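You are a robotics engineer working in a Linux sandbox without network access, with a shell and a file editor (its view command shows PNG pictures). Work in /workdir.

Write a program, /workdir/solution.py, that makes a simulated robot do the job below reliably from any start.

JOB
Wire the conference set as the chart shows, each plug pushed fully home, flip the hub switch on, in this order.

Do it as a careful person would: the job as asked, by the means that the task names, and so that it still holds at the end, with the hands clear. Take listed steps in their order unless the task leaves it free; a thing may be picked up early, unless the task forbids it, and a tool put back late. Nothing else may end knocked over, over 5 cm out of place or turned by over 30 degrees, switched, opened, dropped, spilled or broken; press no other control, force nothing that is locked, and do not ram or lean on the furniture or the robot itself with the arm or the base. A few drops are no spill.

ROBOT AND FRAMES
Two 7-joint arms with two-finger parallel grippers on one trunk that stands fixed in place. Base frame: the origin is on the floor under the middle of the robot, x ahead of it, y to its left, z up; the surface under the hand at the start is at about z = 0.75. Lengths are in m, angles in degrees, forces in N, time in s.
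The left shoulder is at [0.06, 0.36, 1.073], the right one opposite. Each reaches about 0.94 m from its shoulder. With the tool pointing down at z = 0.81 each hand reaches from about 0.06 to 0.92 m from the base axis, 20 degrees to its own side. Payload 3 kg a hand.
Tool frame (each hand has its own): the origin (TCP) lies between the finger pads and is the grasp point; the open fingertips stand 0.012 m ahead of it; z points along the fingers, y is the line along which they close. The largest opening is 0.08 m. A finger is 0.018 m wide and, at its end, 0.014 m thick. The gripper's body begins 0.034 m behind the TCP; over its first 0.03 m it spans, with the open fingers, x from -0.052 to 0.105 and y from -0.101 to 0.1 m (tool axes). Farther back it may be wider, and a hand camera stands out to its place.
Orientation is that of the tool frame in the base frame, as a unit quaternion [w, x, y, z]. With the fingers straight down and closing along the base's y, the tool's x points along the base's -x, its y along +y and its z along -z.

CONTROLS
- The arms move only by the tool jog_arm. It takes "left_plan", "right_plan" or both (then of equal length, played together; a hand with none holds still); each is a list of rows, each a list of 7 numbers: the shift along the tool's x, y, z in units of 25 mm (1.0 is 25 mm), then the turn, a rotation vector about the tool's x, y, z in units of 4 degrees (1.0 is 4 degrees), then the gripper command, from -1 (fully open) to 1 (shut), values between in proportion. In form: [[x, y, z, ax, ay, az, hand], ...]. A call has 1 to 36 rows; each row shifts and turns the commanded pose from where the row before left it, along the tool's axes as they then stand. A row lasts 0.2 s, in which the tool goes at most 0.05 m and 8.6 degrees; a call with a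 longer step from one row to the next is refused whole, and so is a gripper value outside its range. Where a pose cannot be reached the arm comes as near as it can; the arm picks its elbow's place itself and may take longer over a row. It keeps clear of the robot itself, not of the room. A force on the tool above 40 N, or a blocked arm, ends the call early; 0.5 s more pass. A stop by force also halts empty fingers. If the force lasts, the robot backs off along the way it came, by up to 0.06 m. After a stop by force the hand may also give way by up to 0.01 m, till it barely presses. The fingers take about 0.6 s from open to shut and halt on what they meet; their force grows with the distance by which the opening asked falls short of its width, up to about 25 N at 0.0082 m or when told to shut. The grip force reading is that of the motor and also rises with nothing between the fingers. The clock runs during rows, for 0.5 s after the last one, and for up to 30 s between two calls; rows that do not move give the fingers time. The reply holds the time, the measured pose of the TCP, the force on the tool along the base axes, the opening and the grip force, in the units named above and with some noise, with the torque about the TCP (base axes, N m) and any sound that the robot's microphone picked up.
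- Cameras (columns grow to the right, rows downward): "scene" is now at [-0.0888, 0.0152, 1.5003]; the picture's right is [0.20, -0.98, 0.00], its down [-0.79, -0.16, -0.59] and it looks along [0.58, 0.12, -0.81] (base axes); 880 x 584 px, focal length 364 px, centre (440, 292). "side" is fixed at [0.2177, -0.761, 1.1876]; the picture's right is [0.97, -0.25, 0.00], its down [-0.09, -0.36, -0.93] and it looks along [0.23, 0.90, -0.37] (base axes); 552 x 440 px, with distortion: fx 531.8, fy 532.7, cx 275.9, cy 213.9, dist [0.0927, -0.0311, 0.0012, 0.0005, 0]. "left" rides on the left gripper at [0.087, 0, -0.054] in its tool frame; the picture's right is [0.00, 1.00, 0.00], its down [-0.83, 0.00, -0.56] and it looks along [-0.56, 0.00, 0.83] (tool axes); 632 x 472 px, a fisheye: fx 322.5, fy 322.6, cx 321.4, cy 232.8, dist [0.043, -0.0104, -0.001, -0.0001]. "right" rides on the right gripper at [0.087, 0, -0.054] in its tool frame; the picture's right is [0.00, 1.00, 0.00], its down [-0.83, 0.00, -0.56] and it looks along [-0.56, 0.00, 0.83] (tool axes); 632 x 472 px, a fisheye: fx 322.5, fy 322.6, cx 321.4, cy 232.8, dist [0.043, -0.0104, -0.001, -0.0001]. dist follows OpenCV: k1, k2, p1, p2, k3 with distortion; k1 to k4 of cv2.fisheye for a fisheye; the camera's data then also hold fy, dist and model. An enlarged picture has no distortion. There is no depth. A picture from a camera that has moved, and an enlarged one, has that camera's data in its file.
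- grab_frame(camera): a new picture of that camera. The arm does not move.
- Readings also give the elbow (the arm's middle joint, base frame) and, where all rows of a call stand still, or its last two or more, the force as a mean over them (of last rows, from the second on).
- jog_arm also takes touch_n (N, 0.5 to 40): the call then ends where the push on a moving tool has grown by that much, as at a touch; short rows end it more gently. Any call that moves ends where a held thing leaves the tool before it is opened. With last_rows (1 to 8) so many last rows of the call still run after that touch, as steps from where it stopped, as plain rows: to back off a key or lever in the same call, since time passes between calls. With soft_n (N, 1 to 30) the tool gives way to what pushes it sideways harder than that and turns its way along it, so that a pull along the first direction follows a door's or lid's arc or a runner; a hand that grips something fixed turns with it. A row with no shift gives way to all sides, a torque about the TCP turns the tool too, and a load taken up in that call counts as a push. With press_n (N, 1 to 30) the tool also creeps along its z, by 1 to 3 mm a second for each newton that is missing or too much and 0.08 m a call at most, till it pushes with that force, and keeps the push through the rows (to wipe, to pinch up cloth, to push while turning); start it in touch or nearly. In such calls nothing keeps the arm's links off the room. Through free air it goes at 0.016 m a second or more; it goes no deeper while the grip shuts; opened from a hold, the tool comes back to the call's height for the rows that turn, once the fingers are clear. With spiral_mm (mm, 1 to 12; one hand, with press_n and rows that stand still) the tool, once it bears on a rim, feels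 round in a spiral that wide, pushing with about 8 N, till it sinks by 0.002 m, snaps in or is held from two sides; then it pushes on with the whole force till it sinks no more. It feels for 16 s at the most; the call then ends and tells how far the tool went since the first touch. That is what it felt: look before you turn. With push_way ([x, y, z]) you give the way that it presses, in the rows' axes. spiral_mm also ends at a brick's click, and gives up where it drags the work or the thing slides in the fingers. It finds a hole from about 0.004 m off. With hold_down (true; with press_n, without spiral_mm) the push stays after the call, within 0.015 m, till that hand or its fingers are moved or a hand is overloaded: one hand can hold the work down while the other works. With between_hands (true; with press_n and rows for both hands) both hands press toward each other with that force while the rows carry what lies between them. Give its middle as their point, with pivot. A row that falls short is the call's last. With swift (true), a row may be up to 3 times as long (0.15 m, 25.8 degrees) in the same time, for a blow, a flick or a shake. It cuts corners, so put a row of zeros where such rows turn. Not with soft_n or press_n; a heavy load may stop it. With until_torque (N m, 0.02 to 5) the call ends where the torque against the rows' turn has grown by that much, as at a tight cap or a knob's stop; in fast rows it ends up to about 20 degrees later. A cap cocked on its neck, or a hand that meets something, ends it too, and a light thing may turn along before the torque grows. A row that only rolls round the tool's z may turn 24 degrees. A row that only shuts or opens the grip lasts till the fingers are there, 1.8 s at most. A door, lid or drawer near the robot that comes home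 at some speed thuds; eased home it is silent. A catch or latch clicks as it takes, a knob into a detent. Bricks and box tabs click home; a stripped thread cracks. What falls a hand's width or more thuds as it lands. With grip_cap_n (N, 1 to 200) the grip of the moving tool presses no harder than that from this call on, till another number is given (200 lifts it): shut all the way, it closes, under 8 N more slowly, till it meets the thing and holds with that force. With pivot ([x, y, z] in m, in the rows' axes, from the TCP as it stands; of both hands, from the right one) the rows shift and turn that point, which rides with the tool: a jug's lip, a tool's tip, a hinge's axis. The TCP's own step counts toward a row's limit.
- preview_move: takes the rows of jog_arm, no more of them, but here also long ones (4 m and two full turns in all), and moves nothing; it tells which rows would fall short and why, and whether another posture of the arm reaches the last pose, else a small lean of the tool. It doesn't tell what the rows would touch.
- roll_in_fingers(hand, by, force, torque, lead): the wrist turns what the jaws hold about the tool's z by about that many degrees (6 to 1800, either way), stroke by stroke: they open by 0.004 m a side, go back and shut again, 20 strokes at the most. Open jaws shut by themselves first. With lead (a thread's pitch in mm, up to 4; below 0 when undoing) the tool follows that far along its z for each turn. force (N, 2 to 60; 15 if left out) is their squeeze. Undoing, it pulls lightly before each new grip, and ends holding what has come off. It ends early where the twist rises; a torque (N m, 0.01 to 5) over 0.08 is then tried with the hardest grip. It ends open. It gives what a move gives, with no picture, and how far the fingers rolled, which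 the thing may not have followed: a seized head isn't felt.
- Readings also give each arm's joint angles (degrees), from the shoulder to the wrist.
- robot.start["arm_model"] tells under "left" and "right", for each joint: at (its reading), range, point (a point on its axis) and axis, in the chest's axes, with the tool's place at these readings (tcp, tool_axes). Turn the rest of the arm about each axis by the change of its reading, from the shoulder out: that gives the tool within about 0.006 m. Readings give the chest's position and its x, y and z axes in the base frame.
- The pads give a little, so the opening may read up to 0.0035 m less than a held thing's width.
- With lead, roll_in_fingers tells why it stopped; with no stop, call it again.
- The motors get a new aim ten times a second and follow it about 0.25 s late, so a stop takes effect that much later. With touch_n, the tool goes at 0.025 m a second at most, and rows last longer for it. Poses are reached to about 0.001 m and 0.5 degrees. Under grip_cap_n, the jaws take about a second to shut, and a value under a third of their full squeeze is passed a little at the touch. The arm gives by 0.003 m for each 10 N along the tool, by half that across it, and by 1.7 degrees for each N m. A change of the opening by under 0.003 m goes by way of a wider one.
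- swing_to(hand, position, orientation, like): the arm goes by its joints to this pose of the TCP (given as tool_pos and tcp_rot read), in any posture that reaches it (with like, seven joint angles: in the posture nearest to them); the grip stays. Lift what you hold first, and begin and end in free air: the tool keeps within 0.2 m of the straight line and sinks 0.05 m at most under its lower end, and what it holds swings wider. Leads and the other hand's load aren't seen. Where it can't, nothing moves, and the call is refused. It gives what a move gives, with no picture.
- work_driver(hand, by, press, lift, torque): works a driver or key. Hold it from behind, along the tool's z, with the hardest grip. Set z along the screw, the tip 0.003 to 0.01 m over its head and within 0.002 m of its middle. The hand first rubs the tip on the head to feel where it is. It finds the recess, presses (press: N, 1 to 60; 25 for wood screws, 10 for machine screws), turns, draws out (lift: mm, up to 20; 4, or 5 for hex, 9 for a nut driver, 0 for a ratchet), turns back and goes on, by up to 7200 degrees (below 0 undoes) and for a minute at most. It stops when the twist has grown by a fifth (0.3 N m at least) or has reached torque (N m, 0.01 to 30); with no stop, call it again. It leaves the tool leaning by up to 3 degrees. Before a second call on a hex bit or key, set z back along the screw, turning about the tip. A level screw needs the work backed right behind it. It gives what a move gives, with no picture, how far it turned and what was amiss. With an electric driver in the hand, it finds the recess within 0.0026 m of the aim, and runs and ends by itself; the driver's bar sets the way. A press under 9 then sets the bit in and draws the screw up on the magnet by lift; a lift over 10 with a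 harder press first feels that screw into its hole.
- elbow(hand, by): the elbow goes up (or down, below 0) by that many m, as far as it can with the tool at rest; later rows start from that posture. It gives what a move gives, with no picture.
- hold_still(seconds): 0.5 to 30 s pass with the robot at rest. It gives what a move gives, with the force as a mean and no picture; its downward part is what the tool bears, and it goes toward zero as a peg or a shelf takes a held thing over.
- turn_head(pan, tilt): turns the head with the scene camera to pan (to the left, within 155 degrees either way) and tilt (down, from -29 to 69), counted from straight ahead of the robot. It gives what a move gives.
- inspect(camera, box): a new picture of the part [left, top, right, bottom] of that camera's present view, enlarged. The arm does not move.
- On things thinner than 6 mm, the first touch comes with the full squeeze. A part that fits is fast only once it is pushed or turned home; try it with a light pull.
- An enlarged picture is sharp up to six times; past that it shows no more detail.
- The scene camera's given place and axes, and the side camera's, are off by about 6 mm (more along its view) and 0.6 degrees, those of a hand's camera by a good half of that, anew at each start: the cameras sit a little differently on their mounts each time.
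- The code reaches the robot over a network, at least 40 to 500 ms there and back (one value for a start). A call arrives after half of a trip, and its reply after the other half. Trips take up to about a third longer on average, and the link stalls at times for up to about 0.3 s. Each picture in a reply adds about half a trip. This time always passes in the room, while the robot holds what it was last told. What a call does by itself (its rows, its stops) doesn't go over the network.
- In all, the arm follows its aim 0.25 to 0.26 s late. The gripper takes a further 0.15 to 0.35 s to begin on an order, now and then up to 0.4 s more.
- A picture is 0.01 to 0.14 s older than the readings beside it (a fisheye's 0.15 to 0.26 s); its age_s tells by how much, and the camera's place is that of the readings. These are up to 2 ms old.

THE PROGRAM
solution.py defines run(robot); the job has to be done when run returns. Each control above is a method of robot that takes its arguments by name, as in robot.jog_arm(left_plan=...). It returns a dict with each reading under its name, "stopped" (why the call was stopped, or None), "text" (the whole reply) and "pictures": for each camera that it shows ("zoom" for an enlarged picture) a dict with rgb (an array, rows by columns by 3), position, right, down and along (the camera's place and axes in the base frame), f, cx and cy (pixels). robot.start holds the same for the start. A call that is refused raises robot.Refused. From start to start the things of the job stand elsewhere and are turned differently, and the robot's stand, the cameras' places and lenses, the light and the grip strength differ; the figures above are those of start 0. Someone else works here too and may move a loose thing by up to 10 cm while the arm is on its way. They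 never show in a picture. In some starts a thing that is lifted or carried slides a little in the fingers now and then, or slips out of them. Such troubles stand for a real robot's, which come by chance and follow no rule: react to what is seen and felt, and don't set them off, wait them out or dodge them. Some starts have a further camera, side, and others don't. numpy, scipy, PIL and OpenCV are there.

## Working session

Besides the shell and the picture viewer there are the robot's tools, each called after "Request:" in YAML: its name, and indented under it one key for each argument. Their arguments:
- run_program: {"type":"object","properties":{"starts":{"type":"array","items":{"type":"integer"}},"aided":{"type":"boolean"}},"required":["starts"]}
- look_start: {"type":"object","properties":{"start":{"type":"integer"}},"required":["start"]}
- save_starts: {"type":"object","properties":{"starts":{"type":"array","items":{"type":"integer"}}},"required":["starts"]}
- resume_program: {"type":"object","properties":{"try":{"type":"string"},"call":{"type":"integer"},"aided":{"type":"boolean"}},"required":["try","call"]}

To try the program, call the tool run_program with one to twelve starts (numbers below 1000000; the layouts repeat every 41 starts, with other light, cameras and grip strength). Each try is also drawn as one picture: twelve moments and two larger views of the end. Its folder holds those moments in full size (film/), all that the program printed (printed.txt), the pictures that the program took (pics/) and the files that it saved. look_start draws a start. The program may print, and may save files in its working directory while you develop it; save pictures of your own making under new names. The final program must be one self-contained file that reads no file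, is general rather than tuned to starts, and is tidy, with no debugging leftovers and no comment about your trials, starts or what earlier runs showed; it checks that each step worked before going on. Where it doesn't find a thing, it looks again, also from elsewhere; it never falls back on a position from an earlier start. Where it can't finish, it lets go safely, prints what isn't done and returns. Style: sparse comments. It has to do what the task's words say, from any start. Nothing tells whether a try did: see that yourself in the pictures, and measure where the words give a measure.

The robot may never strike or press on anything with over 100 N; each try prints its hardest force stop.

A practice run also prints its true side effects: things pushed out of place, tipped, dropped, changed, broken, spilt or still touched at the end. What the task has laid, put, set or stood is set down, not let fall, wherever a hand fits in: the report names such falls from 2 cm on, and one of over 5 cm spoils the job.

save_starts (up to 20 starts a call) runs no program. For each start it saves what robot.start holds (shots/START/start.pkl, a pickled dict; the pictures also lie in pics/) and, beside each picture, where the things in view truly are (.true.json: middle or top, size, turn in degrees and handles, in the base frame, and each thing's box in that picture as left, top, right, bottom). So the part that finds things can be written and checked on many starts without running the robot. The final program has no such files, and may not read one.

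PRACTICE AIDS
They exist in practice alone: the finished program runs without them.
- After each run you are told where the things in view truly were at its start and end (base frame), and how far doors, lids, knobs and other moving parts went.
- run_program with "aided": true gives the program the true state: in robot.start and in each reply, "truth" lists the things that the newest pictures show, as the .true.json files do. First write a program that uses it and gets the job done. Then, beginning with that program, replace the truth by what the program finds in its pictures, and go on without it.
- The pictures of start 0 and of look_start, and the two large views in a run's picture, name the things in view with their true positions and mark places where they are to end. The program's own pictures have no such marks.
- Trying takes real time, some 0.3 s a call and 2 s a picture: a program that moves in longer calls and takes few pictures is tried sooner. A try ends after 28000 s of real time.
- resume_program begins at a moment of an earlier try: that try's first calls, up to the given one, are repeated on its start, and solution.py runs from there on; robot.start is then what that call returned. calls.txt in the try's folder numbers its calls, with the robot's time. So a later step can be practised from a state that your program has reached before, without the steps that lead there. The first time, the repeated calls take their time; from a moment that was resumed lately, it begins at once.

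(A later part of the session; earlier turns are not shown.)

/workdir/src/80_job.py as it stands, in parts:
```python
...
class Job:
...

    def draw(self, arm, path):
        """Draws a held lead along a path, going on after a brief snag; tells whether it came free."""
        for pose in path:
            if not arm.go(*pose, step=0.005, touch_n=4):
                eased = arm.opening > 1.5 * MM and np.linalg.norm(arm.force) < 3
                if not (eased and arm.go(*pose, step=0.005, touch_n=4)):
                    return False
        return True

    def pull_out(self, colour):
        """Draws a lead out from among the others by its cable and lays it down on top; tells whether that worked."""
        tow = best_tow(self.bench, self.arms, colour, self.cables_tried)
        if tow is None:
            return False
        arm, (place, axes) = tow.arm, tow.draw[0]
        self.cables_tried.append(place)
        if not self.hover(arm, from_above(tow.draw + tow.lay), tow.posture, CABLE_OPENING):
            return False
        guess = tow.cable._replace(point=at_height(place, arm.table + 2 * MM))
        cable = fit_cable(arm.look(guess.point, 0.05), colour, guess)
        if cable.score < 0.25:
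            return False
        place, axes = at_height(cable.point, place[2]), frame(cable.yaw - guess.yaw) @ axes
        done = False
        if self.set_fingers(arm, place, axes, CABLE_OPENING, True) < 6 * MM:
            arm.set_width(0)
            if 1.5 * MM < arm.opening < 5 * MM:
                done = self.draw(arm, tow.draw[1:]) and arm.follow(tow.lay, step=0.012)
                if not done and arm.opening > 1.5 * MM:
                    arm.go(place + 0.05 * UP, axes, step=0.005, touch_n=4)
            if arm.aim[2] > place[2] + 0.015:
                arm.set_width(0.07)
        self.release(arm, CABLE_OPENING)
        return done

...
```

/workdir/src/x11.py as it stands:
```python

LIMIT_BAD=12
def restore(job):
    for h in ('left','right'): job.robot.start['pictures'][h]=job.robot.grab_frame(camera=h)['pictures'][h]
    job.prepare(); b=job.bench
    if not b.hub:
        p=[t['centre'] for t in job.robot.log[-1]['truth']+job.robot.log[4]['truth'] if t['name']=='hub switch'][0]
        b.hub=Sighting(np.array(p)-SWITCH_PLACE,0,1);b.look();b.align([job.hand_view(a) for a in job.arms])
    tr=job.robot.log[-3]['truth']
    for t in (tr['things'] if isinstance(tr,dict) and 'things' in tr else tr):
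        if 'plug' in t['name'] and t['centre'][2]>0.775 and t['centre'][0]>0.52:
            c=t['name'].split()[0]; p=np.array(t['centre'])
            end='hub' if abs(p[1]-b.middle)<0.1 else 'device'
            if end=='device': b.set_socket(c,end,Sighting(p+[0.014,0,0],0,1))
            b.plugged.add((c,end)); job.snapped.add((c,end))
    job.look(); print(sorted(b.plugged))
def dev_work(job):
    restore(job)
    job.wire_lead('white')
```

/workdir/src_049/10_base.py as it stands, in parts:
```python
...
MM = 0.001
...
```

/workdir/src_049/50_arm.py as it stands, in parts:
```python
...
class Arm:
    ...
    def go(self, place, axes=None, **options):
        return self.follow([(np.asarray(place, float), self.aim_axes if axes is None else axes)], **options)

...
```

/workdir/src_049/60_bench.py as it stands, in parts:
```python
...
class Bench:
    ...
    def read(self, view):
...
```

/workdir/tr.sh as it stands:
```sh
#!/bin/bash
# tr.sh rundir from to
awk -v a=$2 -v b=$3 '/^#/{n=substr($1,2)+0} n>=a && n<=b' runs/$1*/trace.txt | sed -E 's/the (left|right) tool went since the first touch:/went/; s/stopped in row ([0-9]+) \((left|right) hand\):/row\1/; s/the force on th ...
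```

View /workdir/runs/055_start66/film.png

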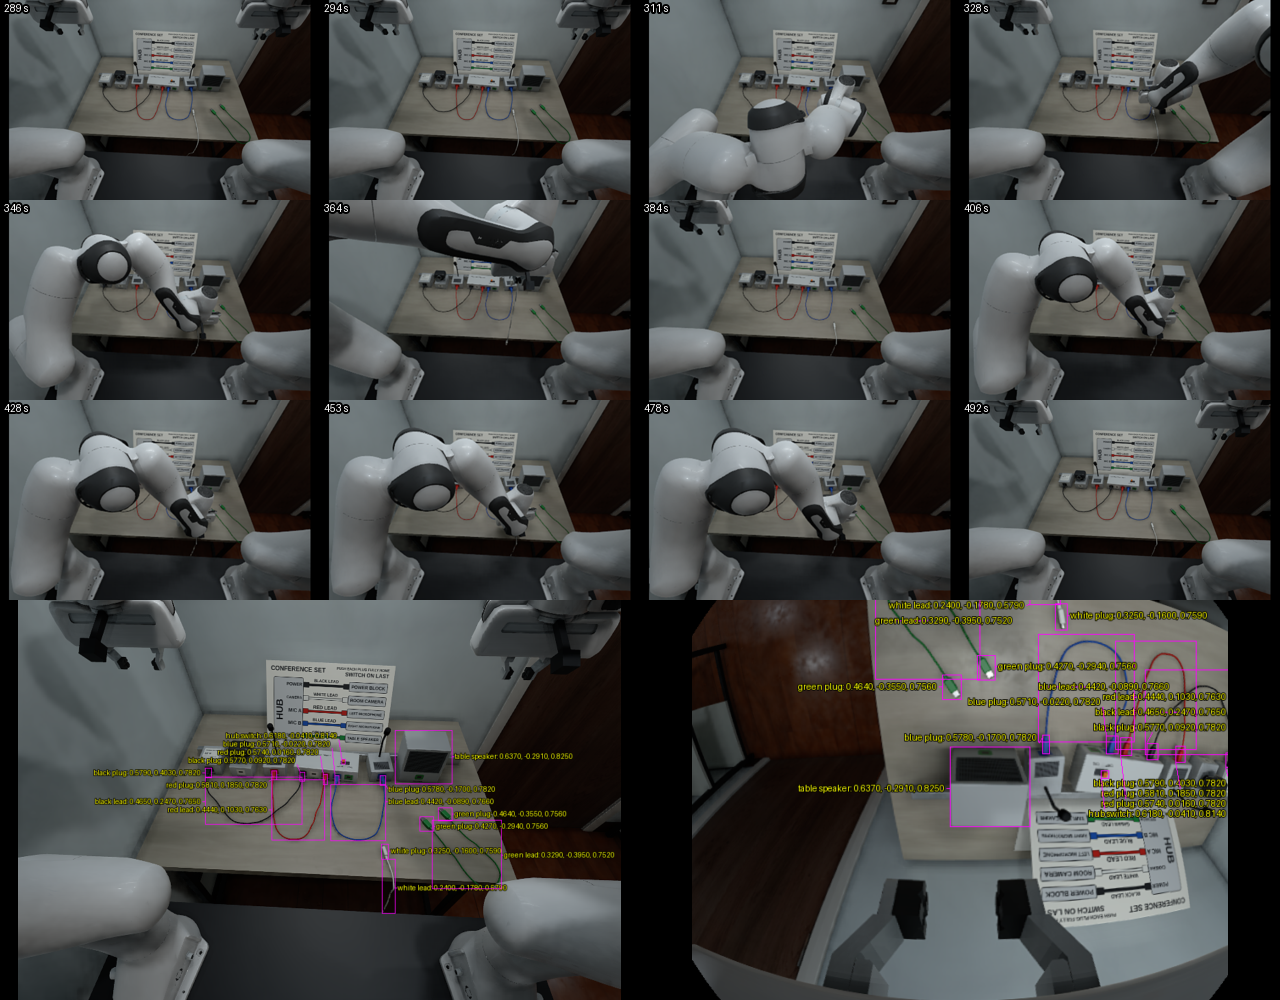

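```bash
cd /workdir && python - <<'E'
p='src/80_job.py'
s=open(p).read()
a=s.index('    def draw(self, arm, path):'); b=s.index('    def pull_out(self')
s=s[:a]+'''    def draw(self, arm, path):
        """Draws a held lead along a path, with a second pull at a snag; tells whether it came free."""
        return all(any(arm.opening > 1.5 * MM and arm.go(*pose, step=0.005, touch_n=4) for _ in range(2))
                   for pose in path)

'''+s[b:]
open(p,'w').write(s)
E
./build.sh dev src/x11.py
```

```text
(no output)
```

Request:
resume_program:
  try: "049_start66"
  call: 139
  aided: true

```text
start 66: the program ran to its end; ended at 491 s after 118 calls; force stops 0; side effects: none; picture: runs/056_start66/film.png
truly, at the start (base frame, m): black lead middle [0.298, 0.307, 0.752]; black plug middle [0.427, 0.252, 0.756], turned -128.0 degrees; black plug middle [0.382, 0.195, 0.756], turned -128.0 degrees; white lead middle [0.372, -0.201, 0.752]; white plug middle [0.499, -0.144, 0.755], turned -80.0 degrees; white plug middle [0.511, -0.215, 0.755], turned -81.0 degrees; red lead middle [0.377, -0.025, 0.752]; red plug middle [0.477, 0.075, 0.756], turned -60.0 degrees; red plug middle [0.514, 0.013, 0.756], turned -60.0 degrees; blue lead middle [0.398, 0.207, 0.756]; blue plug middle [0.524, 0.26, 0.756], turned -79.0 degrees; blue plug middle [0.538, 0.19, 0.756], turned -79.0 degrees; green lead middle [0.329, -0.395, 0.752]; green plug middle [0.427, -0.294, 0.756], turned -59.0 degrees; green plug middle [0.464, -0.355, 0.756], turned -59.0 degrees; hub switch middle [0.617, -0.041, 0.814], slid to 0.0 (shut 0.0, open 0.012)
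truly, at the end (base frame, m): black lead middle [0.465, 0.247, 0.765]; black plug middle [0.579, 0.403, 0.782], turned -90.0 degrees; black plug middle [0.577, 0.092, 0.782], turned -93.0 degrees; white lead middle [0.242, -0.179, 0.579]; white plug middle [0.328, -0.172, 0.758], turned 114.0 degrees; red lead middle [0.444, 0.103, 0.763]; red plug middle [0.581, 0.185, 0.782], turned -89.0 degrees; red plug middle [0.574, 0.016, 0.782], turned -94.0 degrees; blue lead middle [0.442, -0.089, 0.766]; blue plug middle [0.571, -0.022, 0.782], turned -94.0 degrees; blue plug middle [0.578, -0.17, 0.782], turned -85.0 degrees; green lead middle [0.329, -0.395, 0.752]; green plug middle [0.427, -0.294, 0.756], turned -59.0 degrees; green plug middle [0.464, -0.355, 0.756], turned -59.0 degrees; hub switch middle [0.618, -0.041, 0.814], slid to 0.0 (shut 0.0, open 0.012); table speaker middle [0.637, -0.291, 0.825], turned -91.0 degrees
truly, parts that move: hub switch slides from 0 (shut) to 12 (open) mm: 0 at the start, 0 to 0 on the way, 0 at the end
[('black', 'device'), ('black', 'hub'), ('blue', 'device'), ('blue', 'hub'), ('red', 'device'), ('red', 'hub')]
tilt-20 20:whi- 27:whi- 46:pull-whi-FAIL 50:pull-whi-FAIL REFUSED 52 swing_to it found no way there; nothing moved
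REFUSED 53 swing_to it found no way there; nothing moved
REFUSED 54 swing_to it found no way there; nothing moved
64:whi- 79:whi- 83:pull-whi-FAIL 84:pull-whi-FAIL 96:whi- 111:whi- Not done: white lead at the device, white lead at the hub, green lead at the device, green lead at the hub, hub switch
clock 491.0 calls 115
```

```bash
cd /workdir && ./tr.sh 056_start66 38 47 | cut -c1-220
```

```text
#38 345.9 l pull_out [ 328.1 -181.2 762.2] F [0.2, -0.1, 0.2] w 0.0023 
#39 351.9 l draw [ 292.3 -173.4 889. ] F [-0.1, -0.5, 0.2] w 0.0023 
#40 359.8 l draw [ 310.3 -135.9 1062.3] F [0.2, -0.5, 0.3] w 0.0023 
#41 363.2 l draw [ 317. -122.8 1121.1] F [-0.8, 0.3, -1.7] w 0.0023 touch
#42 364.4 l draw [ 317.3 -121.8 1124.5] F [-0.4, 0.3, -0.8] w 0.0023 touch
#43 372.2 l pull_out [ 322.9 -157.2 947.6] F [0.3, 0.2, 0.3] w 0.0023 
#44 378.4 l pull_out [ 328.3 -182.5 810.7] F [-0.8, -0.5, -0.9] w 0.0023 
#45 380.0 l pull_out [ 328.7 -182.4 810.6] F [-0.4, -0.2, 0.0] w 0.0702 
#46 381.0 l release [ 328.3 -182.3 839.3] F [0.3, -0.2, -0.4] w 0.0702 
 > pull_out white False
#47 382.2 l rise [ 327.5 -182.6 977.9] F [0.0, -0.1, -0.4] w 0.0702 
```

```bash
cd /workdir && cp src_049/80_job.py src/80_job.py && ./build.sh final && awk 'length>120' solution.py; grep -c -E "pickle|Rec\b|truth" solution.py; wc -l solution.py; cp solution.py final_057.py; rm -rf src_057; cp -r src src_057; diff final_049.py solution.py | wc -l
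```

```text
0
1860 solution.py
33
```

Request:
run_program:
  starts: [107,61,62,63,65,68,69,71,73,74,76,77]

```text
start 107: the program ran to its end; ended at 465 s after 238 calls; force stops 0; side effects: none; picture: runs/057_start107/film.png
truly, at the start (base frame, m): black lead middle [0.298, 0.307, 0.752]; black plug middle [0.427, 0.252, 0.756], turned -128.0 degrees; black plug middle [0.382, 0.195, 0.756], turned -128.0 degrees; white lead middle [0.372, -0.201, 0.752]; white plug middle [0.499, -0.144, 0.755], turned -80.0 degrees; white plug middle [0.511, -0.215, 0.755], turned -81.0 degrees; red lead middle [0.377, -0.025, 0.752]; red plug middle [0.477, 0.075, 0.756], turned -60.0 degrees; red plug middle [0.514, 0.013, 0.756], turned -60.0 degrees; blue lead middle [0.398, 0.207, 0.756]; blue plug middle [0.524, 0.26, 0.756], turned -79.0 degrees; blue plug middle [0.538, 0.19, 0.756], turned -79.0 degrees; green lead middle [0.329, -0.395, 0.752]; green plug middle [0.427, -0.294, 0.756], turned -59.0 degrees; green plug middle [0.464, -0.355, 0.756], turned -59.0 degrees; hub switch middle [0.617, -0.041, 0.814], slid to 0.0 (shut 0.0, open 0.012)
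truly, at the end (base frame, m): black lead middle [0.465, 0.248, 0.764]; black plug middle [0.579, 0.403, 0.782], turned -90.0 degrees; black plug middle [0.577, 0.092, 0.782], turned -93.0 degrees; white lead middle [0.453, 0.184, 0.765]; white plug middle [0.578, 0.292, 0.782], turned -89.0 degrees; white plug middle [0.575, 0.054, 0.782], turned -93.0 degrees; red lead middle [0.445, 0.102, 0.762]; red plug middle [0.581, 0.185, 0.782], turned -89.0 degrees; red plug middle [0.575, 0.016, 0.782], turned -93.0 degrees; blue lead middle [0.444, -0.09, 0.766]; blue plug middle [0.573, -0.022, 0.782], turned -93.0 degrees; blue plug middle [0.578, -0.171, 0.782], turned -84.0 degrees; green lead middle [0.449, -0.174, 0.764]; green plug middle [0.571, -0.06, 0.782], turned -94.0 degrees; green plug middle [0.581, -0.292, 0.782], turned -90.0 degrees; hub switch middle [0.62, -0.053, 0.814], slid to 0.012 (shut 0.0, open 0.012)
truly, parts that move: hub switch slides from 0 (shut) to 12 (open) mm: 0 at the start, 0 to 12 on the way, 12 at the end
All ten plugs are home and the hub is switched on.

start 61: the program ran to its end; ended at 484 s after 241 calls; force stops 0; side effects: none; picture: runs/057_start61/film.png
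truly, at the start (base frame, m): black lead middle [0.346, 0.355, 0.752]; black plug middle [0.485, 0.37, 0.756], turned -99.0 degrees; black plug middle [0.474, 0.299, 0.756], turned -99.0 degrees; white lead middle [0.348, -0.162, 0.752]; white plug middle [0.479, -0.115, 0.755], turned -85.0 degrees; white plug middle [0.485, -0.187, 0.755], turned -85.0 degrees; red lead middle [0.375, -0.008, 0.752]; red plug middle [0.516, 0.012, 0.756], turned -97.0 degrees; red plug middle [0.507, -0.059, 0.756], turned -97.0 degrees; blue lead middle [0.36, 0.12, 0.752]; blue plug middle [0.5, 0.139, 0.756], turned -97.0 degrees; blue plug middle [0.491, 0.067, 0.756], turned -97.0 degrees; green lead middle [0.378, -0.402, 0.752]; green plug middle [0.496, -0.324, 0.756], turned -72.0 degrees; green plug middle [0.519, -0.393, 0.756], turned -72.0 degrees; hub switch middle [0.608, -0.043, 0.814], slid to 0.0 (shut 0.0, open 0.012)
truly, at the end (base frame, m): black lead middle [0.46, 0.251, 0.764]; black plug middle [0.577, 0.41, 0.782], turned -93.0 degrees; black plug middle [0.559, 0.086, 0.782], turned -89.0 degrees; white lead middle [0.445, 0.178, 0.765]; white plug middle [0.576, 0.293, 0.782], turned -95.0 degrees; white plug middle [0.56, 0.047, 0.782], turned -89.0 degrees; red lead middle [0.439, 0.101, 0.763]; red plug middle [0.581, 0.183, 0.782], turned -91.0 degrees; red plug middle [0.563, 0.01, 0.782], turned -89.0 degrees; blue lead middle [0.438, -0.098, 0.764]; blue plug middle [0.564, -0.028, 0.782], turned -89.0 degrees; blue plug middle [0.581, -0.168, 0.782], turned -90.0 degrees; green lead middle [0.444, -0.179, 0.763]; green plug middle [0.564, -0.066, 0.782], turned -89.0 degrees; green plug middle [0.58, -0.29, 0.782], turned -93.0 degrees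; hub switch middle [0.613, -0.056, 0.814], slid to 0.012 (shut 0.0, open 0.012)
truly, parts that move: hub switch slides from 0 (shut) to 12 (open) mm: 0 at the start, 0 to 12 on the way, 12 at the end
All ten plugs are home and the hub is switched on.

start 62: the program ran to its end; ended at 546 s after 286 calls; force stops 0; side effects: none; picture: runs/057_start62/film.png
truly, at the start (base frame, m): black lead middle [0.382, 0.337, 0.752]; black plug middle [0.514, 0.382, 0.756], turned -86.0 degrees; black plug middle [0.519, 0.31, 0.756], turned -86.0 degrees; white lead middle [0.372, -0.081, 0.753]; white plug middle [0.508, -0.115, 0.755], turned -116.0 degrees; white plug middle [0.473, -0.177, 0.755], turned -119.0 degrees; red lead middle [0.374, 0.017, 0.753]; red plug middle [0.502, 0.082, 0.756], turned -78.0 degrees; red plug middle [0.513, 0.011, 0.756], turned -79.0 degrees; blue lead middle [0.321, 0.229, 0.752]; blue plug middle [0.46, 0.202, 0.756], turned -116.0 degrees; blue plug middle [0.428, 0.137, 0.756], turned -116.0 degrees; green lead middle [0.402, -0.422, 0.752]; green plug middle [0.501, -0.322, 0.756], turned -59.0 degrees; green plug middle [0.538, -0.384, 0.756], turned -59.0 degrees; hub switch middle [0.613, -0.033, 0.814], slid to 0.0 (shut 0.0, open 0.012)
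truly, at the end (base frame, m): black lead middle [0.459, 0.257, 0.764]; black plug middle [0.578, 0.411, 0.782], turned -92.0 degrees; black plug middle [0.562, 0.097, 0.782], turned -89.0 degrees; white lead middle [0.448, 0.186, 0.765]; white plug middle [0.579, 0.305, 0.781], turned -90.0 degrees; white plug middle [0.563, 0.059, 0.782], turned -90.0 degrees; red lead middle [0.44, 0.108, 0.763]; red plug middle [0.581, 0.186, 0.782], turned -90.0 degrees; red plug middle [0.566, 0.021, 0.782], turned -90.0 degrees; blue lead middle [0.439, -0.099, 0.765]; blue plug middle [0.567, -0.017, 0.782], turned -89.0 degrees; blue plug middle [0.58, -0.17, 0.782], turned -93.0 degrees; green lead middle [0.447, -0.177, 0.763]; green plug middle [0.566, -0.056, 0.782], turned -89.0 degrees; green plug middle [0.579, -0.297, 0.782], turned -92.0 degrees; hub switch middle [0.615, -0.045, 0.814], slid to 0.012 (shut 0.0, open 0.012)
truly, parts that move: hub switch slides from 0 (shut) to 12 (open) mm: 0 at the start, 0 to 12 on the way, 12 at the end
All ten plugs are home and the hub is switched on.

start 63: the program ran to its end; ended at 473 s after 220 calls; force stops 0; side effects: none; picture: runs/057_start63/film.png
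truly, at the start (base frame, m): black lead middle [0.353, 0.407, 0.752]; black plug middle [0.491, 0.427, 0.756], turned -97.0 degrees; black plug middle [0.483, 0.355, 0.756], turned -97.0 degrees; white lead middle [0.305, -0.054, 0.752]; white plug middle [0.444, -0.042, 0.755], turned -100.0 degrees; white plug middle [0.431, -0.113, 0.755], turned -100.0 degrees; red lead middle [0.378, 0.119, 0.752]; red plug middle [0.516, 0.084, 0.756], turned -119.0 degrees; red plug middle [0.481, 0.021, 0.756], turned -119.0 degrees; blue lead middle [0.345, 0.253, 0.752]; blue plug middle [0.487, 0.244, 0.756], turned -108.0 degrees; blue plug middle [0.464, 0.176, 0.756], turned -108.0 degrees; green lead middle [0.366, -0.24, 0.752]; green plug middle [0.504, -0.273, 0.756], turned -118.0 degrees; green plug middle [0.47, -0.337, 0.756], turned -118.0 degrees; hub switch middle [0.621, 0.003, 0.814], slid to 0.0 (shut 0.0, open 0.012)
truly, at the end (base frame, m): black lead middle [0.458, 0.282, 0.764]; black plug middle [0.576, 0.44, 0.781], turned -84.0 degrees; black plug middle [0.566, 0.13, 0.782], turned -88.0 degrees; white lead middle [0.451, 0.225, 0.765]; white plug middle [0.579, 0.348, 0.782], turned -90.0 degrees; white plug middle [0.567, 0.092, 0.782], turned -88.0 degrees; red lead middle [0.443, 0.138, 0.763]; red plug middle [0.579, 0.226, 0.782], turned -87.0 degrees; red plug middle [0.572, 0.054, 0.782], turned -88.0 degrees; blue lead middle [0.442, -0.058, 0.764]; blue plug middle [0.573, 0.016, 0.782], turned -88.0 degrees; blue plug middle [0.581, -0.107, 0.782], turned -91.0 degrees; green lead middle [0.449, -0.147, 0.763]; green plug middle [0.574, -0.022, 0.782], turned -87.0 degrees; green plug middle [0.575, -0.265, 0.782], turned -84.0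 degrees; hub switch middle [0.623, -0.01, 0.814], slid to 0.012 (shut 0.0, open 0.012)
truly, parts that move: hub switch slides from 0 (shut) to 12 (open) mm: 0 at the start, 0 to 12 on the way, 12 at the end
All ten plugs are home and the hub is switched on.

start 65: the program ran to its end; ended at 522 s after 257 calls; force stops 0; side effects: none; picture: runs/057_start65/film.png
truly, at the start (base frame, m): black lead middle [0.288, 0.412, 0.751]; black plug middle [0.426, 0.386, 0.756], turned -116.0 degrees; black plug middle [0.394, 0.321, 0.756], turned -116.0 degrees; white lead middle [0.384, -0.202, 0.752]; white plug middle [0.495, -0.118, 0.755], turned -70.0 degrees; white plug middle [0.523, -0.185, 0.755], turned -68.0 degrees; red lead middle [0.362, 0.101, 0.752]; red plug middle [0.501, 0.13, 0.756], turned -93.0 degrees; red plug middle [0.498, 0.058, 0.756], turned -93.0 degrees; blue lead middle [0.314, 0.248, 0.752]; blue plug middle [0.452, 0.218, 0.756], turned -117.0 degrees; blue plug middle [0.42, 0.154, 0.756], turned -117.0 degrees; green lead middle [0.262, -0.153, 0.748]; green plug middle [0.402, -0.13, 0.756], turned -95.0 degrees; green plug middle [0.393, -0.212, 0.757], turned -98.0 degrees; hub switch middle [0.605, 0.002, 0.814], slid to 0.0 (shut 0.0, open 0.012)
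truly, at the end (base frame, m): black lead middle [0.459, 0.298, 0.764]; black plug middle [0.575, 0.45, 0.782], turned -97.0 degrees; black plug middle [0.562, 0.132, 0.782], turned -91.0 degrees; white lead middle [0.449, 0.221, 0.763]; white plug middle [0.579, 0.348, 0.782], turned -90.0 degrees; white plug middle [0.561, 0.094, 0.782], turned -91.0 degrees; red lead middle [0.44, 0.155, 0.763]; red plug middle [0.581, 0.235, 0.782], turned -90.0 degrees; red plug middle [0.563, 0.056, 0.782], turned -91.0 degrees; blue lead middle [0.437, -0.058, 0.764]; blue plug middle [0.562, 0.019, 0.782], turned -92.0 degrees; blue plug middle [0.58, -0.118, 0.782], turned -88.0 degrees; green lead middle [0.443, -0.147, 0.763]; green plug middle [0.561, -0.02, 0.782], turned -90.0 degrees; green plug middle [0.575, -0.263, 0.782], turned -84.0 degrees; hub switch middle [0.61, -0.01, 0.814], slid to 0.012 (shut 0.0, open 0.012)
truly, parts that move: hub switch slides from 0 (shut) to 12 (open) mm: 0 at the start, 0 to 12 on the way, 12 at the end
All ten plugs are home and the hub is switched on.

start 68: the program ran to its end; ended at 523 s after 232 calls; force stops 0; side effects: none; picture: runs/057_start68/film.png
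truly, at the start (base frame, m): black lead middle [0.307, 0.287, 0.752]; black plug middle [0.44, 0.333, 0.756], turned -87.0 degrees; black plug middle [0.444, 0.261, 0.756], turned -88.0 degrees; white lead middle [0.334, -0.164, 0.752]; white plug middle [0.471, -0.137, 0.755], turned -94.0 degrees; white plug middle [0.467, -0.209, 0.755], turned -94.0 degrees; red lead middle [0.367, 0.0, 0.752]; red plug middle [0.477, 0.09, 0.756], turned -66.0 degrees; red plug middle [0.507, 0.024, 0.756], turned -66.0 degrees; blue lead middle [0.37, 0.261, 0.753]; blue plug middle [0.513, 0.254, 0.756], turned -108.0 degrees; blue plug middle [0.487, 0.186, 0.756], turned -105.0 degrees; green lead middle [0.366, -0.325, 0.752]; green plug middle [0.507, -0.308, 0.756], turned -98.0 degrees; green plug middle [0.497, -0.379, 0.756], turned -98.0 degrees; hub switch middle [0.613, -0.048, 0.814], slid to 0.0 (shut 0.0, open 0.012)
truly, at the end (base frame, m): black lead middle [0.465, 0.236, 0.764]; black plug middle [0.575, 0.4, 0.782], turned -81.0 degrees; black plug middle [0.578, 0.082, 0.782], turned -89.0 degrees; white lead middle [0.456, 0.168, 0.765]; white plug middle [0.578, 0.3, 0.783], turned -89.0 degrees; white plug middle [0.578, 0.045, 0.782], turned -90.0 degrees; red lead middle [0.447, 0.091, 0.763]; red plug middle [0.58, 0.174, 0.782], turned -87.0 degrees; red plug middle [0.581, 0.007, 0.782], turned -90.0 degrees; blue lead middle [0.447, -0.102, 0.762]; blue plug middle [0.581, -0.031, 0.782], turned -90.0 degrees; blue plug middle [0.581, -0.173, 0.782], turned -91.0 degrees; green lead middle [0.45, -0.181, 0.765]; green plug middle [0.581, -0.069, 0.782], turned -90.0 degrees; green plug middle [0.574, -0.301, 0.782], turned -89.0 degrees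; hub switch middle [0.63, -0.059, 0.814], slid to 0.012 (shut 0.0, open 0.012)
truly, parts that move: hub switch slides from 0 (shut) to 12 (open) mm: 0 at the start, 0 to 12 on the way, 12 at the end
All ten plugs are home and the hub is switched on.

start 69: the program ran to its end; ended at 469 s after 232 calls; force stops 0; side effects: none; picture: runs/057_start69/film.png
truly, at the start (base frame, m): black lead middle [0.376, 0.29, 0.752]; black plug middle [0.512, 0.324, 0.756], turned -91.0 degrees; black plug middle [0.511, 0.252, 0.756], turned -91.0 degrees; white lead middle [0.34, -0.101, 0.752]; white plug middle [0.479, -0.118, 0.755], turned -112.0 degrees; white plug middle [0.452, -0.185, 0.755], turned -112.0 degrees; red lead middle [0.375, 0.051, 0.753]; red plug middle [0.512, 0.015, 0.756], turned -113.0 degrees; red plug middle [0.478, -0.048, 0.756], turned -121.0 degrees; blue lead middle [0.386, 0.17, 0.754]; blue plug middle [0.523, 0.22, 0.756], turned -85.0 degrees; blue plug middle [0.52, 0.148, 0.756], turned -84.0 degrees; green lead middle [0.307, -0.318, 0.752]; green plug middle [0.444, -0.281, 0.756], turned -90.0 degrees; green plug middle [0.444, -0.353, 0.756], turned -90.0 degrees; hub switch middle [0.629, -0.041, 0.814], slid to 0.0 (shut 0.0, open 0.012)
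truly, at the end (base frame, m): black lead middle [0.463, 0.238, 0.764]; black plug middle [0.575, 0.396, 0.782], turned -83.0 degrees; black plug middle [0.579, 0.089, 0.782], turned -90.0 degrees; white lead middle [0.454, 0.176, 0.765]; white plug middle [0.576, 0.297, 0.782], turned -91.0 degrees; white plug middle [0.579, 0.051, 0.782], turned -90.0 degrees; red lead middle [0.449, 0.107, 0.762]; red plug middle [0.581, 0.188, 0.782], turned -90.0 degrees; red plug middle [0.581, 0.013, 0.782], turned -90.0 degrees; blue lead middle [0.444, -0.085, 0.764]; blue plug middle [0.581, -0.025, 0.782], turned -90.0 degrees; blue plug middle [0.575, -0.154, 0.782], turned -106.0 degrees; green lead middle [0.456, -0.187, 0.763]; green plug middle [0.581, -0.063, 0.782], turned -90.0 degrees; green plug middle [0.581, -0.312, 0.782], turned -88.0 degrees; hub switch middle [0.63, -0.053, 0.814], slid to 0.012 (shut 0.0, open 0.012)
truly, parts that move: hub switch slides from 0 (shut) to 12 (open) mm: 0 at the start, 0 to 12 on the way, 12 at the end
All ten plugs are home and the hub is switched on.

start 71: the program ran to its end; ended at 509 s after 274 calls; force stops 1, the hardest at 40 N; side effects: none; picture: runs/057_start71/film.png
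truly, at the start (base frame, m): black lead middle [0.303, 0.4, 0.752]; black plug middle [0.442, 0.415, 0.756], turned -99.0 degrees; black plug middle [0.431, 0.344, 0.756], turned -99.0 degrees; white lead middle [0.382, -0.036, 0.752]; white plug middle [0.52, -0.054, 0.755], turned -112.0 degrees; white plug middle [0.492, -0.121, 0.755], turned -113.0 degrees; red lead middle [0.358, 0.096, 0.752]; red plug middle [0.5, 0.09, 0.756], turned -107.0 degrees; red plug middle [0.478, 0.021, 0.756], turned -107.0 degrees; blue lead middle [0.278, 0.227, 0.751]; blue plug middle [0.418, 0.247, 0.756], turned -96.0 degrees; blue plug middle [0.41, 0.176, 0.756], turned -96.0 degrees; green lead middle [0.285, -0.262, 0.751]; green plug middle [0.378, -0.155, 0.756], turned -55.0 degrees; green plug middle [0.419, -0.215, 0.756], turned -56.0 degrees; hub switch middle [0.61, 0.062, 0.814], slid to 0.0 (shut 0.0, open 0.012)
truly, at the end (base frame, m): black lead middle [0.463, 0.353, 0.764]; black plug middle [0.578, 0.506, 0.782], turned -91.0 degrees; black plug middle [0.572, 0.194, 0.782], turned -93.0 degrees; white lead middle [0.452, 0.29, 0.765]; white plug middle [0.578, 0.41, 0.782], turned -90.0 degrees; white plug middle [0.57, 0.156, 0.782], turned -93.0 degrees; red lead middle [0.443, 0.208, 0.762]; red plug middle [0.581, 0.278, 0.782], turned -90.0 degrees; red plug middle [0.571, 0.118, 0.782], turned -93.0 degrees; blue lead middle [0.44, 0.024, 0.765]; blue plug middle [0.569, 0.08, 0.782], turned -93.0 degrees; blue plug middle [0.578, -0.063, 0.782], turned -97.0 degrees; green lead middle [0.448, -0.08, 0.763]; green plug middle [0.566, 0.041, 0.782], turned -92.0 degrees; green plug middle [0.581, -0.201, 0.782], turned -92.0 degrees; hub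 switch middle [0.616, 0.049, 0.814], slid to 0.012 (shut 0.0, open 0.012)
truly, parts that move: hub switch slides from 0 (shut) to 12 (open) mm: 0 at the start, 0 to 12 on the way, 12 at the end
All ten plugs are home and the hub is switched on.

start 73: the program ran to its end; ended at 467 s after 223 calls; force stops 0; side effects: none; picture: runs/057_start73/film.png
truly, at the start (base frame, m): black lead middle [0.344, 0.467, 0.752]; black plug middle [0.479, 0.502, 0.756], turned -90.0 degrees; black plug middle [0.479, 0.43, 0.756], turned -90.0 degrees; white lead middle [0.378, -0.046, 0.752]; white plug middle [0.516, -0.026, 0.755], turned -97.0 degrees; white plug middle [0.507, -0.097, 0.755], turned -97.0 degrees; red lead middle [0.372, 0.129, 0.752]; red plug middle [0.51, 0.163, 0.756], turned -91.0 degrees; red plug middle [0.509, 0.091, 0.756], turned -91.0 degrees; blue lead middle [0.395, 0.267, 0.752]; blue plug middle [0.514, 0.345, 0.756], turned -71.0 degrees; blue plug middle [0.536, 0.276, 0.756], turned -72.0 degrees; green lead middle [0.37, -0.272, 0.752]; green plug middle [0.477, -0.18, 0.756], turned -64.0 degrees; green plug middle [0.509, -0.245, 0.756], turned -64.0 degrees; hub switch middle [0.615, 0.053, 0.814], slid to 0.0 (shut 0.0, open 0.012)
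truly, at the end (base frame, m): black lead middle [0.466, 0.352, 0.764]; black plug middle [0.575, 0.509, 0.782], turned -98.0 degrees; black plug middle [0.574, 0.186, 0.782], turned -93.0 degrees; white lead middle [0.452, 0.278, 0.765]; white plug middle [0.579, 0.398, 0.782], turned -90.0 degrees; white plug middle [0.572, 0.148, 0.782], turned -93.0 degrees; red lead middle [0.443, 0.193, 0.763]; red plug middle [0.581, 0.267, 0.782], turned -90.0 degrees; red plug middle [0.573, 0.11, 0.782], turned -93.0 degrees; blue lead middle [0.441, 0.006, 0.764]; blue plug middle [0.57, 0.072, 0.782], turned -93.0 degrees; blue plug middle [0.581, -0.065, 0.782], turned -88.0 degrees; green lead middle [0.446, -0.077, 0.762]; green plug middle [0.568, 0.034, 0.782], turned -93.0 degrees; green plug middle [0.58, -0.19, 0.782], turned -92.0 degrees; hub switch middle [0.617, 0.041, 0.814], slid to 0.012 (shut 0.0, open 0.012)
truly, parts that move: hub switch slides from 0 (shut) to 12 (open) mm: 0 at the start, 0 to 12 on the way, 12 at the end
All ten plugs are home and the hub is switched on.

start 74: the program ran to its end; ended at 625 s after 324 calls; force stops 0; side effects: none; picture: runs/057_start74/film.png
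truly, at the start (base frame, m): black lead middle [0.327, 0.233, 0.752]; black plug middle [0.421, 0.337, 0.756], turned -57.0 degrees; black plug middle [0.46, 0.276, 0.756], turned -57.0 degrees; white lead middle [0.338, -0.127, 0.752]; white plug middle [0.478, -0.125, 0.755], turned -104.0 degrees; white plug middle [0.461, -0.195, 0.755], turned -104.0 degrees; red lead middle [0.401, -0.001, 0.752]; red plug middle [0.54, 0.029, 0.756], turned -93.0 degrees; red plug middle [0.536, -0.043, 0.756], turned -93.0 degrees; blue lead middle [0.282, 0.016, 0.751]; blue plug middle [0.41, 0.08, 0.756], turned -78.0 degrees; blue plug middle [0.423, 0.008, 0.756], turned -77.0 degrees; green lead middle [0.344, -0.354, 0.752]; green plug middle [0.47, -0.291, 0.756], turned -78.0 degrees; green plug middle [0.485, -0.361, 0.756], turned -78.0 degrees; hub switch middle [0.629, -0.041, 0.814], slid to 0.0 (shut 0.0, open 0.012)
truly, at the end (base frame, m): black lead middle [0.465, 0.241, 0.764]; black plug middle [0.579, 0.395, 0.782], turned -90.0 degrees; black plug middle [0.579, 0.089, 0.782], turned -90.0 degrees; white lead middle [0.455, 0.183, 0.765]; white plug middle [0.575, 0.303, 0.782], turned -95.0 degrees; white plug middle [0.579, 0.051, 0.782], turned -90.0 degrees; red lead middle [0.451, 0.084, 0.763]; red plug middle [0.581, 0.192, 0.782], turned -90.0 degrees; red plug middle [0.581, 0.013, 0.782], turned -90.0 degrees; blue lead middle [0.447, -0.094, 0.764]; blue plug middle [0.581, -0.025, 0.782], turned -90.0 degrees; blue plug middle [0.581, -0.166, 0.782], turned -89.0 degrees; green lead middle [0.452, -0.181, 0.763]; green plug middle [0.581, -0.063, 0.782], turned -90.0 degrees; green plug middle [0.576, -0.297, 0.782], turned -84.0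 degrees; hub switch middle [0.63, -0.053, 0.814], slid to 0.012 (shut 0.0, open 0.012)
truly, parts that move: hub switch slides from 0 (shut) to 12 (open) mm: 0 at the start, 0 to 12 on the way, 12 at the end
All ten plugs are home and the hub is switched on.

start 76: the program ran to its end; ended at 513 s after 257 calls; force stops 0; side effects: none; picture: runs/057_start76/film.png
truly, at the start (base frame, m): black lead middle [0.343, 0.289, 0.752]; black plug middle [0.442, 0.388, 0.756], turned -60.0 degrees; black plug middle [0.478, 0.325, 0.756], turned -60.0 degrees; white lead middle [0.397, -0.223, 0.752]; white plug middle [0.501, -0.13, 0.755], turned -63.0 degrees; white plug middle [0.533, -0.195, 0.755], turned -63.0 degrees; red lead middle [0.355, -0.04, 0.752]; red plug middle [0.475, 0.036, 0.756], turned -72.0 degrees; red plug middle [0.497, -0.033, 0.756], turned -73.0 degrees; blue lead middle [0.291, 0.12, 0.752]; blue plug middle [0.418, 0.183, 0.756], turned -78.0 degrees; blue plug middle [0.433, 0.113, 0.756], turned -78.0 degrees; green lead middle [0.277, -0.249, 0.75]; green plug middle [0.414, -0.236, 0.756], turned -100.0 degrees; green plug middle [0.404, -0.329, 0.756], turned -112.0 degrees; hub switch middle [0.614, -0.049, 0.814], slid to 0.0 (shut 0.0, open 0.012)
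truly, at the end (base frame, m): black lead middle [0.463, 0.245, 0.764]; black plug middle [0.579, 0.402, 0.782], turned -90.0 degrees; black plug middle [0.569, 0.083, 0.782], turned -91.0 degrees; white lead middle [0.451, 0.157, 0.764]; white plug middle [0.576, 0.291, 0.782], turned -94.0 degrees; white plug middle [0.568, 0.046, 0.782], turned -91.0 degrees; red lead middle [0.443, 0.105, 0.762]; red plug middle [0.581, 0.181, 0.782], turned -91.0 degrees; red plug middle [0.57, 0.007, 0.782], turned -91.0 degrees; blue lead middle [0.443, -0.079, 0.765]; blue plug middle [0.569, -0.031, 0.782], turned -91.0 degrees; blue plug middle [0.58, -0.159, 0.782], turned -92.0 degrees; green lead middle [0.447, -0.193, 0.763]; green plug middle [0.568, -0.069, 0.782], turned -91.0 degrees; green plug middle [0.578, -0.3, 0.782], turned -85.0 degrees; hub switch middle [0.617, -0.06, 0.814], slid to 0.012 (shut 0.0, open 0.012)
truly, parts that move: hub switch slides from 0 (shut) to 12 (open) mm: 0 at the start, 0 to 12 on the way, 12 at the end
All ten plugs are home and the hub is switched on.

start 77: the program ran to its end; ended at 866 s after 416 calls; force stops 0; side effects: none; picture: runs/057_start77/film.png
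truly, at the start (base frame, m): black lead middle [0.376, 0.285, 0.752]; black plug middle [0.502, 0.346, 0.756], turned -82.0 degrees; black plug middle [0.516, 0.274, 0.756], turned -80.0 degrees; white lead middle [0.362, -0.119, 0.752]; white plug middle [0.494, -0.075, 0.755], turned -87.0 degrees; white plug middle [0.498, -0.147, 0.755], turned -87.0 degrees; red lead middle [0.381, 0.083, 0.752]; red plug middle [0.522, 0.064, 0.756], turned -113.0 degrees; red plug middle [0.494, -0.002, 0.756], turned -113.0 degrees; blue lead middle [0.369, 0.239, 0.754]; blue plug middle [0.513, 0.236, 0.756], turned -104.0 degrees; blue plug middle [0.489, 0.168, 0.756], turned -109.0 degrees; green lead middle [0.327, -0.302, 0.752]; green plug middle [0.449, -0.231, 0.756], turned -75.0 degrees; green plug middle [0.468, -0.301, 0.756], turned -75.0 degrees; hub switch middle [0.625, -0.035, 0.814], slid to 0.0 (shut 0.0, open 0.012)
truly, at the end (base frame, m): black lead middle [0.463, 0.253, 0.764]; black plug middle [0.577, 0.414, 0.782], turned -94.0 degrees; black plug middle [0.565, 0.091, 0.782], turned -86.0 degrees; white lead middle [0.448, 0.168, 0.766]; white plug middle [0.579, 0.283, 0.782], turned -90.0 degrees; white plug middle [0.568, 0.053, 0.782], turned -86.0 degrees; red lead middle [0.445, 0.101, 0.762]; red plug middle [0.581, 0.193, 0.782], turned -90.0 degrees; red plug middle [0.573, 0.016, 0.782], turned -86.0 degrees; blue lead middle [0.447, -0.107, 0.762]; blue plug middle [0.577, -0.022, 0.782], turned -85.0 degrees; blue plug middle [0.582, -0.156, 0.782], turned -90.0 degrees; green lead middle [0.452, -0.183, 0.765]; green plug middle [0.579, -0.06, 0.782], turned -85.0 degrees; green plug middle [0.577, -0.305, 0.782], turned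 -97.0 degrees; hub switch middle [0.627, -0.046, 0.814], slid to 0.012 (shut 0.0, open 0.012)
truly, parts that move: hub switch slides from 0 (shut) to 12 (open) mm: 0 at the start, 0 to 12 on the way, 12 at the end
All ten plugs are home and the hub is switched on.
```

```bash
cd /workdir; cat fin.py; python fin.py 057 107 61 62 63 65 68 && cp v/a.png v/a1.png && cp v/b.png v/b1.png && python fin.py 057 69 71 73 74 76 77 && cp v/a.png v/a2.png && cp v/b.png v/b2.png
```

```text
import glob, json, sys
from PIL import Image, ImageDraw
import numpy as np
run=sys.argv[1]; starts=[int(s) for s in sys.argv[2:]]
W,H=520,360
M=Image.new('RGB',(W*3,H*((len(starts)+2)//3)))
for k,s in enumerate(starts):
    f=sorted(glob.glob(f'runs/{run}_start{s}/film/*.png'))[-1]
    im=Image.open(f).convert('RGB'); w,h=im.size
    c=im.crop((int(w*.24),int(h*.13),int(w*.74),int(h*.65))).resize((W,H),Image.LANCZOS)
    a=np.asarray(c).astype(float); a=np.clip(a*min(2.2,230/np.percentile(a,99)),0,255)
    c=Image.fromarray(a.astype('uint8'))
    ImageDraw.Draw(c).text((4,4),str(s),fill=(255,255,0))
    M.paste(c,(W*(k%3),H*(k//3)))
M.save('v/a.png'); print(w,h)
T=128
M=Image.new('RGB',(T*13,T*len(starts)))
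for k,s in enumerate(starts):
    fs=sorted(glob.glob(f'runs/{run}_start{s}/pics/*zoom.png'))[-13:]
    for j,f in enumerate(fs):
        im=Image.open(f).convert('RGB'); w,h=im.size
        m=min(w,h)*.3
        c=im.crop((int(w/2-m),int(h/2-m),int(w/2+m),int(h/2+m))).resize((T,T),Image.LANCZOS)
        a=np.asarray(c).astype(float); a=np.clip(a*min(3,230/np.percentile(a,99)),0,255)
        c=Image.fromarray(a.astype('uint8'))
        ImageDraw.Draw(c).text((2,2),f'{s}:'+f.split('/')[-1][:3],fill=(255,255,0))
        M.paste(c,(T*j,T*k))
M.save('v/b.png')
640 400
640 400
```

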